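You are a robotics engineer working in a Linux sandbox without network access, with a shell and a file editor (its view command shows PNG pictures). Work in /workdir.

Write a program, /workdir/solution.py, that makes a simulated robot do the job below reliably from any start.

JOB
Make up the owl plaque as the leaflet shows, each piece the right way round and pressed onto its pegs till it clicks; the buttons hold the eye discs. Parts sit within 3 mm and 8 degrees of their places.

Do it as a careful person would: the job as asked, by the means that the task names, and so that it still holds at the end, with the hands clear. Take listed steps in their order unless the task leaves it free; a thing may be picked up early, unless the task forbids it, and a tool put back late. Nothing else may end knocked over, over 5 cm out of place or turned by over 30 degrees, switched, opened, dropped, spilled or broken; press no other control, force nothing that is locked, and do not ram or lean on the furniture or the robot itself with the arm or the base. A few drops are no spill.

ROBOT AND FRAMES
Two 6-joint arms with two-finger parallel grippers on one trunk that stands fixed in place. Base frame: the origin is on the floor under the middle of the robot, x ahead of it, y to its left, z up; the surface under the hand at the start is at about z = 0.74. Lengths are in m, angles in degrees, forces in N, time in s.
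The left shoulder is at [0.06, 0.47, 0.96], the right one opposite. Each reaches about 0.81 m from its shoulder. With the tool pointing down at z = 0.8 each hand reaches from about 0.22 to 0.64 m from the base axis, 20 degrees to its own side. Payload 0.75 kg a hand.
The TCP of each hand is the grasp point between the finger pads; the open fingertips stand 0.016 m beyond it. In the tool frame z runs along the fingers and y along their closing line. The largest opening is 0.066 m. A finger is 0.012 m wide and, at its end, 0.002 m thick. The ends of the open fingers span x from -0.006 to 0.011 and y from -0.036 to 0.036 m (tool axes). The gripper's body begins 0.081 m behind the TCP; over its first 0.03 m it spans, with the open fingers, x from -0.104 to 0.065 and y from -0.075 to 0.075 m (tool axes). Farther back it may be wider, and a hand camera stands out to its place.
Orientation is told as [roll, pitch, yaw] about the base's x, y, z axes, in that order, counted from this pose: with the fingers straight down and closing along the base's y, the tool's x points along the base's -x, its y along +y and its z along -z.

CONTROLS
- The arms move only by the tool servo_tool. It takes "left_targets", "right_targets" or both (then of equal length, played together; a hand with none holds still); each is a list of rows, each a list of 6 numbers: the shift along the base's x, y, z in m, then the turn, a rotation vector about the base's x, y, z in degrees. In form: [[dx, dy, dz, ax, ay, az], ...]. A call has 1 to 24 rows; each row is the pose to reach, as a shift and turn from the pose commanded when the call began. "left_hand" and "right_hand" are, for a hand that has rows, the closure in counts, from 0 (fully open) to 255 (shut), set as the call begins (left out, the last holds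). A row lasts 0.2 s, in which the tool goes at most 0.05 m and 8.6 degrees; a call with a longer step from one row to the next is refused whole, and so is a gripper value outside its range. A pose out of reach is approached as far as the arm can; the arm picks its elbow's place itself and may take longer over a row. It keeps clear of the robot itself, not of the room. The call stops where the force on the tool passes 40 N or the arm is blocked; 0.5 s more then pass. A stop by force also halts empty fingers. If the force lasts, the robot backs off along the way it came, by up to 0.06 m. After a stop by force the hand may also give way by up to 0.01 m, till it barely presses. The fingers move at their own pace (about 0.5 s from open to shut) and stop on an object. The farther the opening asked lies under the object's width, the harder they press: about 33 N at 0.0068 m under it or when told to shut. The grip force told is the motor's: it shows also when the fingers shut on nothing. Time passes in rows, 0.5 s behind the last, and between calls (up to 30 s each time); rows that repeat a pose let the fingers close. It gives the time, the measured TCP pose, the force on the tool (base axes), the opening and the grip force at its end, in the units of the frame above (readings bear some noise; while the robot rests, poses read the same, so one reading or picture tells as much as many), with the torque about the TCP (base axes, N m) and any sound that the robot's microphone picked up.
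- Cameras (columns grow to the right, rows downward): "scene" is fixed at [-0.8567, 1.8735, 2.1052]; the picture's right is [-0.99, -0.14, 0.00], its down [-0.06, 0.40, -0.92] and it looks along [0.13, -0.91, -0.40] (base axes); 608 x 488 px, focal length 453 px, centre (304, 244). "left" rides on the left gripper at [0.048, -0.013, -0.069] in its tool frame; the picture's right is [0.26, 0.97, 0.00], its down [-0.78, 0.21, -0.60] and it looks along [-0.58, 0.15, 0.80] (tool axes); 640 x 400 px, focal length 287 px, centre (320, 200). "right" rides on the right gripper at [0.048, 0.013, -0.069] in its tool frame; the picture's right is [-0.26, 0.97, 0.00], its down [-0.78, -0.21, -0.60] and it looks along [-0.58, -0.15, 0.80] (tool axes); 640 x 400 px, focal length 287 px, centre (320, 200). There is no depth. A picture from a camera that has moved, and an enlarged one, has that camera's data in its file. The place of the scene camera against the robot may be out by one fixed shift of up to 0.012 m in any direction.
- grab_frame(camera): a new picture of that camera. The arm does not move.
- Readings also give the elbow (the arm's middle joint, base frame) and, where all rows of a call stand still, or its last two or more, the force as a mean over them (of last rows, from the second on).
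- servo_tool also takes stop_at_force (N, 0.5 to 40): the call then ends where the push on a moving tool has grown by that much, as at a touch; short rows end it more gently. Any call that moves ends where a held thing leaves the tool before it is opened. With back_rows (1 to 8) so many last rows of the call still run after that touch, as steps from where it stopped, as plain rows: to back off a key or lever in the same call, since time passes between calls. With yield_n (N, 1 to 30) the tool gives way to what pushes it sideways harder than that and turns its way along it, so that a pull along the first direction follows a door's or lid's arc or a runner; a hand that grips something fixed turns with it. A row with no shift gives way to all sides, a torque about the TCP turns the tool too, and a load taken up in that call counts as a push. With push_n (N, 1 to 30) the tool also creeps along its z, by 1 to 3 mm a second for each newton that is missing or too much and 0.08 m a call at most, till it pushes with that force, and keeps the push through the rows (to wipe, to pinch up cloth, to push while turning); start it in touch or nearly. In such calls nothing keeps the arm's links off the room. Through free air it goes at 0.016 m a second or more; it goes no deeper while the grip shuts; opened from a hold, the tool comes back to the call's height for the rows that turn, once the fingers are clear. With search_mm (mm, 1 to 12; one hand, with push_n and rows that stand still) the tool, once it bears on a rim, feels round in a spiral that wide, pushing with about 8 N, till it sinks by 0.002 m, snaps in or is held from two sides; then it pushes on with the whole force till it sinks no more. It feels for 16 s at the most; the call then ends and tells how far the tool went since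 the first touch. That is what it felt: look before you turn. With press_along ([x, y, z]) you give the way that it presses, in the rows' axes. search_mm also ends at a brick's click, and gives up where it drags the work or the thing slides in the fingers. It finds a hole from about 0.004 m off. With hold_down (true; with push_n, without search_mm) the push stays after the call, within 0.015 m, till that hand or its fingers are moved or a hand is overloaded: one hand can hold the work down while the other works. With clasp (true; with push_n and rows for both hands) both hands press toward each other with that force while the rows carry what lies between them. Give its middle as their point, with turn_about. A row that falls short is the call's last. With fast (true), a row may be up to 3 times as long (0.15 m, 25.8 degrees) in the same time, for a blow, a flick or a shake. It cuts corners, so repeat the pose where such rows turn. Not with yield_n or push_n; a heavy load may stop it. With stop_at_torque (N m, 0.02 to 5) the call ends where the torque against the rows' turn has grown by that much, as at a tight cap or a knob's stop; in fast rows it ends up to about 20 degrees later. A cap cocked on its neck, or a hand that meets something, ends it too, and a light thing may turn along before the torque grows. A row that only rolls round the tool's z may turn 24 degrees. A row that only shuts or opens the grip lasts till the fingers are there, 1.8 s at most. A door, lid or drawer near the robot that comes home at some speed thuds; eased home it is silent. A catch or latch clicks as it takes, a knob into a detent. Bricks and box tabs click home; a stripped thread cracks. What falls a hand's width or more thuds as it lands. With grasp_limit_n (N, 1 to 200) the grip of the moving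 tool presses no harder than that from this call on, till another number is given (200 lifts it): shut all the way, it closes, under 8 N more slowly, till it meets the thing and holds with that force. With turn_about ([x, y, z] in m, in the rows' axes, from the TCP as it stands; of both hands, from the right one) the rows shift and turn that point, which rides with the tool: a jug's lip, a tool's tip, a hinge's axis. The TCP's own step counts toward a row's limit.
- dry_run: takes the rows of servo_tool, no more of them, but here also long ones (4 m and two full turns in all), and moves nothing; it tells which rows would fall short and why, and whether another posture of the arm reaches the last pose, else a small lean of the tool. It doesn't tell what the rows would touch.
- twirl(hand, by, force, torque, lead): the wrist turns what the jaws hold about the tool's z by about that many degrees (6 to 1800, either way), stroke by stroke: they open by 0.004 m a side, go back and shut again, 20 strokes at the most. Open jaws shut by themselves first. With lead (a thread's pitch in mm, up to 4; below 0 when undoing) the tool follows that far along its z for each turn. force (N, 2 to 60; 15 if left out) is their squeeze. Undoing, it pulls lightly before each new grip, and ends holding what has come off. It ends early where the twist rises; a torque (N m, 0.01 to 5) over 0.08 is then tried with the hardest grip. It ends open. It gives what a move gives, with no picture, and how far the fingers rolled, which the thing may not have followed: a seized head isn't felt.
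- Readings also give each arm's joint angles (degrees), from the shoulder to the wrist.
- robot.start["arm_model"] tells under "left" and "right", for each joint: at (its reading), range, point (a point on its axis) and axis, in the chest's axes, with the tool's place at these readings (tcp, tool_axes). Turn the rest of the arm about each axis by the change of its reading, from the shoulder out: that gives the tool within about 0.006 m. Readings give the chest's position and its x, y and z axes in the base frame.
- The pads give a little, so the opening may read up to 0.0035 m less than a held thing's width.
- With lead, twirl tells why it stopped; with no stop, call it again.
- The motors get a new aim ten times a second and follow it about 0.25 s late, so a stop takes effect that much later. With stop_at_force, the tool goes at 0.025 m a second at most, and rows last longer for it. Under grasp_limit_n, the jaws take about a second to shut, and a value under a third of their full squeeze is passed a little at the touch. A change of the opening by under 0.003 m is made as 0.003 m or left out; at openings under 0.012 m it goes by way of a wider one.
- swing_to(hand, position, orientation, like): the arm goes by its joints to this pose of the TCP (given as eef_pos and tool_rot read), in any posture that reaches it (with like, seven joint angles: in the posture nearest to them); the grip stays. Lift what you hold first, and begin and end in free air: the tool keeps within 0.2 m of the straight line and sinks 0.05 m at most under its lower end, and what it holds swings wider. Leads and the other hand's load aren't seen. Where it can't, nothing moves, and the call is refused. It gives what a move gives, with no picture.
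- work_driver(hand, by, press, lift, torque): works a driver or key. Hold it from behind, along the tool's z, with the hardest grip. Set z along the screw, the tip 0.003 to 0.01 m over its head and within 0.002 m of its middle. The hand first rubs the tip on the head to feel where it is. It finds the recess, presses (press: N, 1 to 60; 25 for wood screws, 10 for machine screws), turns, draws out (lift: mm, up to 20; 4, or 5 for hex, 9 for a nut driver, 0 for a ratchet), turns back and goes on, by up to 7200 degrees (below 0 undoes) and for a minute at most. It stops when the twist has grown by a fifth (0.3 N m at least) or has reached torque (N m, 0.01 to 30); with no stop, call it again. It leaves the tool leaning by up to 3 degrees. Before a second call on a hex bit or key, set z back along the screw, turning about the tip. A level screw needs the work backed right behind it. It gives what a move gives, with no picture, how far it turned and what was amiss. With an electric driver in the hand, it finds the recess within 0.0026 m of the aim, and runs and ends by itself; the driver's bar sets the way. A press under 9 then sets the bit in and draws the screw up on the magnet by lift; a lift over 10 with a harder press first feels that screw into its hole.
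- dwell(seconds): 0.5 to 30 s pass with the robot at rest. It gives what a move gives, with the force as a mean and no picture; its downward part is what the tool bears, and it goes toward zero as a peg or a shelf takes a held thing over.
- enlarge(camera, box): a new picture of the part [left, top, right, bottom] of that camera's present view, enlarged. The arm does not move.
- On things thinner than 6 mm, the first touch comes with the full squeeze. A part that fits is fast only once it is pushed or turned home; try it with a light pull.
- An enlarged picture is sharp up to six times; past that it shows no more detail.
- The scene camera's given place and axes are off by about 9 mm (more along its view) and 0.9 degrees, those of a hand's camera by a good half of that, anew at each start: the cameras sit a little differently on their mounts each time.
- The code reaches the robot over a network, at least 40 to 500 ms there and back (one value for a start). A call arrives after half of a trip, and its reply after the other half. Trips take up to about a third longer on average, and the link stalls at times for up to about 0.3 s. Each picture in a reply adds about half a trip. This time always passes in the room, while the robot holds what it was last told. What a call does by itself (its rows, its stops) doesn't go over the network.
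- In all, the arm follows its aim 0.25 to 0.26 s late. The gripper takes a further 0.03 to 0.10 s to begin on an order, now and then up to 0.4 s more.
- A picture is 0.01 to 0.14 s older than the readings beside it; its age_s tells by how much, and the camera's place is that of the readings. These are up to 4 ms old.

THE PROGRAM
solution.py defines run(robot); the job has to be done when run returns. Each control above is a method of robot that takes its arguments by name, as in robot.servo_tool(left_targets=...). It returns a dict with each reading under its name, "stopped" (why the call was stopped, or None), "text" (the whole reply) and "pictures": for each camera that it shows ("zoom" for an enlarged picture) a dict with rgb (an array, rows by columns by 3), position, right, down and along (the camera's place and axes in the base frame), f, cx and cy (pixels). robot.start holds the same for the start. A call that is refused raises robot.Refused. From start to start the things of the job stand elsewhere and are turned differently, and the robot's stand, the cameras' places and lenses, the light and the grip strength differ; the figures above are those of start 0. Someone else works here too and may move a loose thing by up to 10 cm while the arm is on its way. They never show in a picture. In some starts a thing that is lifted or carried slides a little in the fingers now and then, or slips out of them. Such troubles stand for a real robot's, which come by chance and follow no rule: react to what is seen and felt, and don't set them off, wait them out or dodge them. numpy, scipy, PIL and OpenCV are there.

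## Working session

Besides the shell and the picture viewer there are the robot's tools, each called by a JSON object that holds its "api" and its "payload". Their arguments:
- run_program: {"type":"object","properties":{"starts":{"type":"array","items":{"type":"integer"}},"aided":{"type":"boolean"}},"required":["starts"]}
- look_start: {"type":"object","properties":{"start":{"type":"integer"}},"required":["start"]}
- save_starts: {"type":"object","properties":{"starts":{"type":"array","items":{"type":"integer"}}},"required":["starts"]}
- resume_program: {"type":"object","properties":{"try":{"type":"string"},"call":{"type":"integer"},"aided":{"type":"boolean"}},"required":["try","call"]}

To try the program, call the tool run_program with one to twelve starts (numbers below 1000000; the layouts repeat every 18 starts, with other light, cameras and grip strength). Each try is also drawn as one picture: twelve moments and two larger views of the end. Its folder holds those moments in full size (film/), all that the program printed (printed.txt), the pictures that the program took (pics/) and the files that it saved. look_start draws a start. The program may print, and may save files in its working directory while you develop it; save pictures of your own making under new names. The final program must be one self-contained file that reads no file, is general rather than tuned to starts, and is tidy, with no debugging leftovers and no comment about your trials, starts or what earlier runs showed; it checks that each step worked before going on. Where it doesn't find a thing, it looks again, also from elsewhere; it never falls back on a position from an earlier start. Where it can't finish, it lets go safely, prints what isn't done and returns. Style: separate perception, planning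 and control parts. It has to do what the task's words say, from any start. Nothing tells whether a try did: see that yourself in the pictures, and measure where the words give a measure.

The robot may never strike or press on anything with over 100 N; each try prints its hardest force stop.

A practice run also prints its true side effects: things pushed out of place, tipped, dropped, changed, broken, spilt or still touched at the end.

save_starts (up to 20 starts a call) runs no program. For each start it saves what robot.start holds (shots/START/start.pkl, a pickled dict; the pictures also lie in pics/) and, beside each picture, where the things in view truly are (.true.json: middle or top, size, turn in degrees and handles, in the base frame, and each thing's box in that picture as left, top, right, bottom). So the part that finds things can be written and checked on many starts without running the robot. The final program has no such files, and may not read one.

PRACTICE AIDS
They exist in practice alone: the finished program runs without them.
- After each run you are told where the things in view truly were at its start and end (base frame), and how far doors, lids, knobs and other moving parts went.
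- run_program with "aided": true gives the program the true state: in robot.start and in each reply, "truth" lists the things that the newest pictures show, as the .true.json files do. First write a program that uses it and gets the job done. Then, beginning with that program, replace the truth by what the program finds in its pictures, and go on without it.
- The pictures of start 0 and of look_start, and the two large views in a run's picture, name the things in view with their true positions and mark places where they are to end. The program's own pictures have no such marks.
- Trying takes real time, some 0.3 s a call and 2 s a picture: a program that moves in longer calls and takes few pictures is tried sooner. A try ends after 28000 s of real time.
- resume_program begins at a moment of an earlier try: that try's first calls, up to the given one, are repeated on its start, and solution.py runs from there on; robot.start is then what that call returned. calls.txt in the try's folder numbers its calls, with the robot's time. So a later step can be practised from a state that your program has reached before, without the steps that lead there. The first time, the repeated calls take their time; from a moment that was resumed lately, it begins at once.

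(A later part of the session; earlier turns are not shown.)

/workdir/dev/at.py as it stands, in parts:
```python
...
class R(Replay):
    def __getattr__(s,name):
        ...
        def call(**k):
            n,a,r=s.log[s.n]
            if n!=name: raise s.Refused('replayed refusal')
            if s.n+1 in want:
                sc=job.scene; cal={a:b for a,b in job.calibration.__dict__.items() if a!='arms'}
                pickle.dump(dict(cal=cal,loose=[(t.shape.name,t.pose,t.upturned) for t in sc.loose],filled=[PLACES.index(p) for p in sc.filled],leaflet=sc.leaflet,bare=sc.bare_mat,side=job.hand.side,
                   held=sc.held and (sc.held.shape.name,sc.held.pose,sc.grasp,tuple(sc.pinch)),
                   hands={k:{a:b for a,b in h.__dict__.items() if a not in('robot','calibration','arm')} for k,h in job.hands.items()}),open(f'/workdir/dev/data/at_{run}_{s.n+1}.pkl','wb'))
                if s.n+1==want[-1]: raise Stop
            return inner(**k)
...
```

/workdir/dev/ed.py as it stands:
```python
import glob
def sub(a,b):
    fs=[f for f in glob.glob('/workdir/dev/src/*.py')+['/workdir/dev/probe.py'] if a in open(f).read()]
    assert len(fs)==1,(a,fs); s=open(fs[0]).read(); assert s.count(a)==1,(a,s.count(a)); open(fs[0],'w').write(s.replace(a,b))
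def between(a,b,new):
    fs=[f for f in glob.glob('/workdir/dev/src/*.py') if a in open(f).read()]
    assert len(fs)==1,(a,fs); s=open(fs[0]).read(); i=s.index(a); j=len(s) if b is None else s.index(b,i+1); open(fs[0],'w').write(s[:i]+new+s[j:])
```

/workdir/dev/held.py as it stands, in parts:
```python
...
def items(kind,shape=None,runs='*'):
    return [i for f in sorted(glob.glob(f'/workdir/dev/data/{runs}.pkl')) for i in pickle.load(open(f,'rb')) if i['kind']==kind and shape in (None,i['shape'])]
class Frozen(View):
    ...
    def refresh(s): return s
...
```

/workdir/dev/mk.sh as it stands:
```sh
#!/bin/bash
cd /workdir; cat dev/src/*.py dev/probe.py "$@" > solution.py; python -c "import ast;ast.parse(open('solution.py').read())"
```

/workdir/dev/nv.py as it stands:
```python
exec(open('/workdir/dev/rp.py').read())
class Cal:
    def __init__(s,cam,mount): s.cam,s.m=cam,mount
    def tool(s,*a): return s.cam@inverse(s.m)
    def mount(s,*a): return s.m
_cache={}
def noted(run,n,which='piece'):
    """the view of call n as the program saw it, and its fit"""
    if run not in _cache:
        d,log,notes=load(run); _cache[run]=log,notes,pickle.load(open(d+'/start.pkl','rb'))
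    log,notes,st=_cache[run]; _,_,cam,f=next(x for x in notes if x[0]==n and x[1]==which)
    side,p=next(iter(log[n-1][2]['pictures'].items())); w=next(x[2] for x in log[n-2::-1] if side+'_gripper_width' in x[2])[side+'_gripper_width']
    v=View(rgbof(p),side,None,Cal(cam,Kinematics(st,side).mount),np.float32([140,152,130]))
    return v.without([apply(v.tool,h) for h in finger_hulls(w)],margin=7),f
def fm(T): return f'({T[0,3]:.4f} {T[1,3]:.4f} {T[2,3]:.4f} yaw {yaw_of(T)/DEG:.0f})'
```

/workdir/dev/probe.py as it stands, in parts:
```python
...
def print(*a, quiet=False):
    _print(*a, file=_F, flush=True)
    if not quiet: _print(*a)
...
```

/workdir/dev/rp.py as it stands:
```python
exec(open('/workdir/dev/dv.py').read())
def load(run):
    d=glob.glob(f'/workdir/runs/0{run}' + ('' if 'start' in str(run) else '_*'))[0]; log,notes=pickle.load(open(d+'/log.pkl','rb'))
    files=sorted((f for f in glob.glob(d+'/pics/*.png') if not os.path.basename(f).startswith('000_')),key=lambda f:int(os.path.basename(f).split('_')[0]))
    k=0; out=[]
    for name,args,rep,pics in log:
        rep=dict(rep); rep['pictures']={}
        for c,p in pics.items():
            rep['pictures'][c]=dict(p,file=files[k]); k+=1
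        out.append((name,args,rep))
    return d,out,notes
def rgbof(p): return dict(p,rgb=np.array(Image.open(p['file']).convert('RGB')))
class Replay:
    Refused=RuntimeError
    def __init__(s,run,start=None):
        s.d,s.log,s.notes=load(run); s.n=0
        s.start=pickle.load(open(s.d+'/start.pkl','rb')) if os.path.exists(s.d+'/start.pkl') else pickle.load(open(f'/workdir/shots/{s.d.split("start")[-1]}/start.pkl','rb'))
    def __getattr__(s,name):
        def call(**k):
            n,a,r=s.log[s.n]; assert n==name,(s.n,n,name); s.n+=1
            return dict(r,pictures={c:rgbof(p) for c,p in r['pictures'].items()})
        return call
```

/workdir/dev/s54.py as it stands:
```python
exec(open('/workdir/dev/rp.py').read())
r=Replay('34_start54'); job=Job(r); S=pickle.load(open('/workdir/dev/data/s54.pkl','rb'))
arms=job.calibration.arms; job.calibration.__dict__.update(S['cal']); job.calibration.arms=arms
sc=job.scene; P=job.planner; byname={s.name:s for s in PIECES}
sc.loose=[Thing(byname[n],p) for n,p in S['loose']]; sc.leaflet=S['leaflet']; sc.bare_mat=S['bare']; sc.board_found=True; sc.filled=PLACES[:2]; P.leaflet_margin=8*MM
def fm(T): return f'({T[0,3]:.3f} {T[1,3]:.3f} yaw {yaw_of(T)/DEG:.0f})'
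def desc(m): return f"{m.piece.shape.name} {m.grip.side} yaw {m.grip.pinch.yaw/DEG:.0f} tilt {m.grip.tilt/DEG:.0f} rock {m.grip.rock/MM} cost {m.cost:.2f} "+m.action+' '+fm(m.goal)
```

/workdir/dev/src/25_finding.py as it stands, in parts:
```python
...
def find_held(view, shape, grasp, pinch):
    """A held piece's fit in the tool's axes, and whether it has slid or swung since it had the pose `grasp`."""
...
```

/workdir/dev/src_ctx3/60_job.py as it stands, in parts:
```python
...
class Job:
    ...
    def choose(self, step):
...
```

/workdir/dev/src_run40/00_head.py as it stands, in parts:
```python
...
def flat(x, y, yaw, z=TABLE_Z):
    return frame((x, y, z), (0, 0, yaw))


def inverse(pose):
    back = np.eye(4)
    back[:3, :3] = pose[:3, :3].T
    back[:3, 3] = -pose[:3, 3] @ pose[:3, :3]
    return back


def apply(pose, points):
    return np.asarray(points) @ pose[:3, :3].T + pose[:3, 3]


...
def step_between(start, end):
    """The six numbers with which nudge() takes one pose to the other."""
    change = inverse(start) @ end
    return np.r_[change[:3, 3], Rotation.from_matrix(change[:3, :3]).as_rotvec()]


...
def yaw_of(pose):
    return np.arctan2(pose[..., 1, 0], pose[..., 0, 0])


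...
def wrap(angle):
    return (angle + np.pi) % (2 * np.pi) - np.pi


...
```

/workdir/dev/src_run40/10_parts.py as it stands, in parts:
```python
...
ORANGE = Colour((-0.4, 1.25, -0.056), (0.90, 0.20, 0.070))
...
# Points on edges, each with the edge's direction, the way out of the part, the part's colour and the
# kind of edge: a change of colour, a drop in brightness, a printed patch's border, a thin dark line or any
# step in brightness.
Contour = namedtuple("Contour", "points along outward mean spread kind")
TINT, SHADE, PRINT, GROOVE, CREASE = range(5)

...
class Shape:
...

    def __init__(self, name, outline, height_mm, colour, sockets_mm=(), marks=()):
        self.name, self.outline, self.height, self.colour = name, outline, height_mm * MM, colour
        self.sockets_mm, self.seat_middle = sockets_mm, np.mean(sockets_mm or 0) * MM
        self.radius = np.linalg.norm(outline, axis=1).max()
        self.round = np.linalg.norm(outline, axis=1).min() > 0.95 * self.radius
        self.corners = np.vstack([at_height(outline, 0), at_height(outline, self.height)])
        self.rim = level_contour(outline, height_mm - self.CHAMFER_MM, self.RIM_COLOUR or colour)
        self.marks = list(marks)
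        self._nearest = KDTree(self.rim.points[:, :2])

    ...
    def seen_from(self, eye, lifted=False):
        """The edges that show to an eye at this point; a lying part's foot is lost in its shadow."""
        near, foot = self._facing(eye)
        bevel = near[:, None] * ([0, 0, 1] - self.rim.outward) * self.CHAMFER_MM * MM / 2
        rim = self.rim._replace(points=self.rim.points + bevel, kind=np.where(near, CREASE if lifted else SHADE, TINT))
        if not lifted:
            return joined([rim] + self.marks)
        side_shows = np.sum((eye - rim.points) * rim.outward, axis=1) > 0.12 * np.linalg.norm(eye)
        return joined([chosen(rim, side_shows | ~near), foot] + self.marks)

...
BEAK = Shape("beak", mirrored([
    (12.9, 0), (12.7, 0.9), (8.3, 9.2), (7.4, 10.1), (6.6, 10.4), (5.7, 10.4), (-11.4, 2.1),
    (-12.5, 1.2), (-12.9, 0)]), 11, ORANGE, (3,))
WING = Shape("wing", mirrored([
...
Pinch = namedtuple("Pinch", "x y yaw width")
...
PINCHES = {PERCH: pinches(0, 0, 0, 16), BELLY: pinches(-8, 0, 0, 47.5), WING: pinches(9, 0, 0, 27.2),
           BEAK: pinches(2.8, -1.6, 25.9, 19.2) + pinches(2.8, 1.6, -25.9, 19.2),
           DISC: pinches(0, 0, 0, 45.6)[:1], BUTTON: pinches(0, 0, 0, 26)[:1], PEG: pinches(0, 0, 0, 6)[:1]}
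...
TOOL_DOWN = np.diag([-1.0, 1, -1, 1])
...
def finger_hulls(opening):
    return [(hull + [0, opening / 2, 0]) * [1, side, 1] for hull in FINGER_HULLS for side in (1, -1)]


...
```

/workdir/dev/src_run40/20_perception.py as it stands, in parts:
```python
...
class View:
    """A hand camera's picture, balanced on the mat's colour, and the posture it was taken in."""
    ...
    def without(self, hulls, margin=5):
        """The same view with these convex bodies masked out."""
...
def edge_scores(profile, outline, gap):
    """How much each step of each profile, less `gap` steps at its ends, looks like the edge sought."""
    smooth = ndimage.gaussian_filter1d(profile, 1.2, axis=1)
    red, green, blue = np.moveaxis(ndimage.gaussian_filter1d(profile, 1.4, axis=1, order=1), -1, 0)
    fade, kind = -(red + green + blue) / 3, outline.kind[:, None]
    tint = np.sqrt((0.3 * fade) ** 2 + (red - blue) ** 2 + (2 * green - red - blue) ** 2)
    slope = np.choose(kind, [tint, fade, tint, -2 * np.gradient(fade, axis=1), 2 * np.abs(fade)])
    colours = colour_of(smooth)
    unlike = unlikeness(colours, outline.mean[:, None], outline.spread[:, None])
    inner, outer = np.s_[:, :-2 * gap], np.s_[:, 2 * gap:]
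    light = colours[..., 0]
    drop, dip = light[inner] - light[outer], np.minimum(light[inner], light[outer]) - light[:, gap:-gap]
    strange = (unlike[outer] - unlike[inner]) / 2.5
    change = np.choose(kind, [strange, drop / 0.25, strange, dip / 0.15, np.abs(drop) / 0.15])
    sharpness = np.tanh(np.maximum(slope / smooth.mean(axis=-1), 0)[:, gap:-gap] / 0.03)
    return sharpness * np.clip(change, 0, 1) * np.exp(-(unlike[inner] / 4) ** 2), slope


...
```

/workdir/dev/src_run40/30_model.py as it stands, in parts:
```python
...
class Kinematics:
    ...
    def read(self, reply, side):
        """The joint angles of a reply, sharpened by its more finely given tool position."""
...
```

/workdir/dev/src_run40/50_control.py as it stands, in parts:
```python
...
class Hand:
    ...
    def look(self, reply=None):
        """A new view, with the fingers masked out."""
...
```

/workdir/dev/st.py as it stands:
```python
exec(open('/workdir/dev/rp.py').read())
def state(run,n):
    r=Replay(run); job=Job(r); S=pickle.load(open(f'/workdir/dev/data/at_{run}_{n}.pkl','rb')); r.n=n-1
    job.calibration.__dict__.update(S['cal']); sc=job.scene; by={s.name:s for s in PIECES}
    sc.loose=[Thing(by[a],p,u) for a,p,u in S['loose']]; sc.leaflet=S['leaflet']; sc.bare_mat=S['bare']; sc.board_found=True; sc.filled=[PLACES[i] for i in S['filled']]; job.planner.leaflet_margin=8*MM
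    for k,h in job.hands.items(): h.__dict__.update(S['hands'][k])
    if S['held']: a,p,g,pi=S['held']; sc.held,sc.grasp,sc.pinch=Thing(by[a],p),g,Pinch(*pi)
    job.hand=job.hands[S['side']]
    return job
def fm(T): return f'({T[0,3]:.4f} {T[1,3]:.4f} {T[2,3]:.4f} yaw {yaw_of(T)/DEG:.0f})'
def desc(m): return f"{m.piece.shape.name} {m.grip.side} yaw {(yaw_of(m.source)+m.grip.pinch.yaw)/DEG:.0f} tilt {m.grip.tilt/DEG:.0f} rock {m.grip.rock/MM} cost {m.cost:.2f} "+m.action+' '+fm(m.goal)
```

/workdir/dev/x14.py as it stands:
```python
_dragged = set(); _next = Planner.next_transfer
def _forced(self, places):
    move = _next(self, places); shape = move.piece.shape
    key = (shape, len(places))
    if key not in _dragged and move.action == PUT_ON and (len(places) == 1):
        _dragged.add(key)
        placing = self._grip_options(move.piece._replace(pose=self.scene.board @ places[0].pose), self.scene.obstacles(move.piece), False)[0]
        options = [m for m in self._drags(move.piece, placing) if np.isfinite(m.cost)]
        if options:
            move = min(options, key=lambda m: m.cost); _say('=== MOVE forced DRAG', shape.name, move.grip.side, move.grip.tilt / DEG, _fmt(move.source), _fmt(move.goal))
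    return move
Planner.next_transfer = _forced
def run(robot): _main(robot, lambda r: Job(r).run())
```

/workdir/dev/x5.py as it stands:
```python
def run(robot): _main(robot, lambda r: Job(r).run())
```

```bash
cd /workdir; mkdir -p dev/src_run40f; cp dev/src_run40/*.py dev/src_run40f/; (echo "_say = lambda *a: None; _fmt = str"; head -n -1 dev/x14.py) > dev/src_run40f/90_patch.py; python dev/at.py 40_start17 src_run40f 310 331 361 | tail -1
cat > /tmp/t7.py <<'EOF'
exec(open('/workdir/dev/held.py').read())
its=items('held','beak'); out=[]
for it in its:
    f,s=find_held(Frozen(it),BEAK,it['grasp'],Pinch(*it['pinch'])); out.append((f.pose,f.agreement,s,it['grasp']))
exec(open('/workdir/dev/st.py').read())
for n in (310,331,361):
    job=state('40_start17',n); sc=job.scene; f,s=find_held(job.hand.look().refresh(),BEAK,sc.grasp,sc.pinch); print(n,'%.2f'%f.agreement,s,step_between(sc.grasp,f.pose)/U)
A=np.array([o[1] for o in out]); print(len(A),'agr',np.percentile(A,[0,5,25,50]),'slid',sum(o[2] for o in out))
D=np.array([step_between(o[3],o[0])/U for o in out if not o[2]]); print('vs grasp mean',D.mean(0),'sd',D.std(0))
pickle.dump(out,open(sys.argv[1],'wb'))
EOF
python /tmp/t7.py /tmp/old.pkl
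cat > /tmp/e.py <<'EOF'
exec(open('/workdir/dev/ed.py').read())
sub('''# kind of edge: a change of colour, a drop in brightness, a printed patch's border, a thin dark line or any
# step in brightness.
''','''# kind of edge: a change of colour, a drop in warmth, a drop in brightness, a printed patch's border, a thin
# dark line or any step in brightness.
''')
sub('TINT, SHADE, PRINT, GROOVE, CREASE = range(5)','TINT, WARMTH, SHADE, PRINT, GROOVE, CREASE = range(6)')
sub('''sockets_mm=(), marks=()):''','''sockets_mm=(), marks=(), edge=TINT):''')
sub('''self.RIM_COLOUR or colour)''','''self.RIM_COLOUR or colour, edge)''')
sub('''        rim = self.rim._replace(points=self.rim.points + bevel, kind=np.where(near, CREASE if lifted else SHADE, TINT))
''','''        kinds = np.where(near, CREASE if lifted else SHADE, self.rim.kind)
        rim = self.rim._replace(points=self.rim.points + bevel, kind=kinds)
''')
sub('''11, ORANGE, (3,))''','''11, ORANGE, (3,), edge=WARMTH)''')
sub('''[tint, fade, tint, -2''','''[tint, tint, fade, tint, -2''')
sub('''    change = np.choose(kind, [strange, drop / 0.25, strange,''','''    cooling = (colours[inner] - colours[outer])[..., 1]
    change = np.choose(kind, [strange, cooling / 0.3, drop / 0.25, strange,''')
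EOF
python /tmp/e.py; python /tmp/t7.py /tmp/new.pkl; python - <<'EOF'
exec(open('/workdir/dev/held.py').read())
a,b=(pickle.load(open(f'/tmp/{k}.pkl','rb')) for k in('old','new'))
D=np.array([step_between(x[0],y[0])/U for x,y in zip(a,b)]); print('new-old mean',D.mean(0),'sd',D.std(0),'max',np.abs(D).max(0))
EOF
```

```text
Not done: perch, belly, beak, wing, wing, eye disc, eye disc, eye button, eye button.Traceback (most recent call last):
  File "/tmp/t7.py", line 2, in <module>
    its=items('held','beak'); out=[]
  File "<string>", line 4, in items
TypeError: string indices must be integers, not 'str'
Traceback (most recent call last):
  File "/tmp/t7.py", line 2, in <module>
    its=items('held','beak'); out=[]
  File "<string>", line 4, in items
TypeError: string indices must be integers, not 'str'
Traceback (most recent call last):
  File "<stdin>", line 2, in <module>
  File "<stdin>", line 2, in <genexpr>
FileNotFoundError: [Errno 2] No such file or directory: '/tmp/old.pkl'
```

```bash
cd /workdir; mkdir -p dev/data/other; mv dev/data/at_* dev/data/s54.pkl dev/data/buttons38.pkl dev/data/other/; sed -i 's#dev/data/at_#dev/data/other/at_#' dev/at.py dev/st.py; sed -i 's#dev/data/s54#dev/data/other/s54#' dev/s54.py
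cat > /tmp/t7.py <<'EOF'
exec(open('/workdir/dev/held.py').read())
_items=items('held','beak'); exec(open('/workdir/dev/nv.py').read().replace("exec(open('/workdir/dev/rp.py').read())",open('/workdir/dev/rp.py').read().split('\n',1)[1]))
cases=[(Frozen(it),it['grasp'],Pinch(*it['pinch'])) for it in _items]
for n0,n in ((306,310),(327,331),(327,335)):
    v0,f=noted('40_start17',n0); log=_cache['40_start17'][0]; g=inverse(v0.tool)@f[0]
    pinch=min(PINCHES[BEAK],key=lambda p:abs(wrap(yaw_of(g@flat(p.x,p.y,p.yaw)@TOOL_DOWN))))
    v=View(rgbof(log[n-1][2]['pictures']['left']),'left',None,v0.calibration,v0.mat); v=v.without([apply(v.tool,h) for h in finger_hulls(.018)],margin=3)
    cases.append((v,g,pinch))
res={}
for kind in (TINT,WARMTH):
    BEAK.rim=BEAK.rim._replace(kind=np.full(len(BEAK.rim.kind),kind))
    out=res[kind]=[find_held(v,BEAK,g,p) for v,g,p in cases]
    A=np.array([f.agreement for f,s in out]); print(kind,len(A),'agr',np.percentile(A[:-3],[0,5,25,50]),'slid',sum(s for f,s in out),'run40',A[-3:])
    D=np.array([step_between(c[1],f.pose)/U for c,(f,s) in zip(cases[:-3],out) if not s]); print('   vs grasp mean',D.mean(0),'sd',D.std(0))
    print('   331 vs 335',step_between(out[-1][0].pose,out[-2][0].pose)/U)
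D=np.array([step_between(x[0].pose,y[0].pose)/U for x,y in zip(*res.values())])[:-3]; print('new-old mean',D.mean(0),'sd',D.std(0),'max',np.abs(D).max(0))
EOF
python /tmp/t7.py
```

```text
Traceback (most recent call last):
  File "/tmp/t7.py", line 3, in <module>
    cases=[(Frozen(it),it['grasp'],Pinch(*it['pinch'])) for it in _items]
                                          ~~^^^^^^^^^
KeyError: 'pinch'
```

```bash
cd /workdir; python - <<'EOF'
exec(open('/workdir/dev/held.py').read())
its=items('held','beak'); import collections; print(collections.Counter(tuple(sorted(i)) for i in its))
EOF
sed -i "s/for it in _items\]/for it in _items if 'pinch' in it]/" /tmp/t7.py; python /tmp/t7.py
```

```text
Counter({('after', 'board', 'camera', 'centre', 'file', 'filled', 'first', 'focal', 'grasp', 'hidden', 'kind', 'mat', 'n', 'ok', 'run', 'shape', 'side', 'slid', 'take', 'tool'): 106})Traceback (most recent call last):
  File "/tmp/t7.py", line 13, in <module>
    A=np.array([f.agreement for f,s in out]); print(kind,len(A),'agr',np.percentile(A[:-3],[0,5,25,50]),'slid',sum(s for f,s in out),'run40',A[-3:])
                                                                      ~~~~~~~~~~~~~^^^^^^^^^^^^^^^^^^^^
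    return _quantile_unchecked(
        a, q, axis, out, overwrite_input, method, keepdims, weights)
    return _ureduce(a,
                    func=_quantile_ureduce_func,
    ...<5 lines>...
                    overwrite_input=overwrite_input,
                    method=method)
    r = func(a, **kwargs)
    result = _quantile(arr,
                       quantiles=q,
    ...<2 lines>...
                       out=out,
                       weights=wgt)
    slices_having_nans = np.isnan(arr[-1, ...])
                                  ~~~^^^^^^^^^
IndexError: index -1 is out of bounds for axis 0 with size 0
```

```bash
cd /workdir; python - <<'EOF'
s=open('/tmp/t7.py').read()
s=s.replace("cases=[(Frozen(it),it['grasp'],Pinch(*it['pinch'])) for it in _items if 'pinch' in it]","def pin(g): return min(PINCHES[BEAK],key=lambda p:abs(wrap(yaw_of(g@flat(p.x,p.y,p.yaw)@TOOL_DOWN))))\ncases=[(Frozen(it),it['grasp'],pin(it['grasp'])) for it in _items]")
open('/tmp/t7.py','w').write(s)
EOF
python /tmp/t7.py 2>&1 | tail -12
```

```text
0 109 agr [0.39 0.61 0.78 0.86] slid 17 run40 [0.56 0.42 0.89]
   vs grasp mean [-0.    0.   -0.01  0.   -0.04 -0.1 ] sd [0.51 0.28 0.05 0.21 0.23 0.97]
   331 vs 335 [ 0.05  0.02  0.01 -0.13  0.07  0.24]
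1 109 agr [0.64 0.75 0.87 0.94] slid 17 run40 [0.65 0.81 0.92]
   vs grasp mean [-0.02  0.02 -0.01  0.   -0.03 -0.02] sd [0.5  0.27 0.05 0.23 0.24 0.99]
   331 vs 335 [-0.21  0.05  0.02 -0.23  0.08  0.25]
new-old mean [-0.01  0.01  0.01  0.03  0.09 -0.02] sd [0.12 0.11 0.19 0.34 0.97 0.55] max [ 1.02  1.13  1.85  3.48 10.01  5.28]
```

```bash
cd /workdir; awk 'length>120{print FILENAME": "FNR}' dev/src/*.py; cp -r dev/src dev/src_run41; dev/mk.sh dev/x5.py
```

```text
(no output)
```

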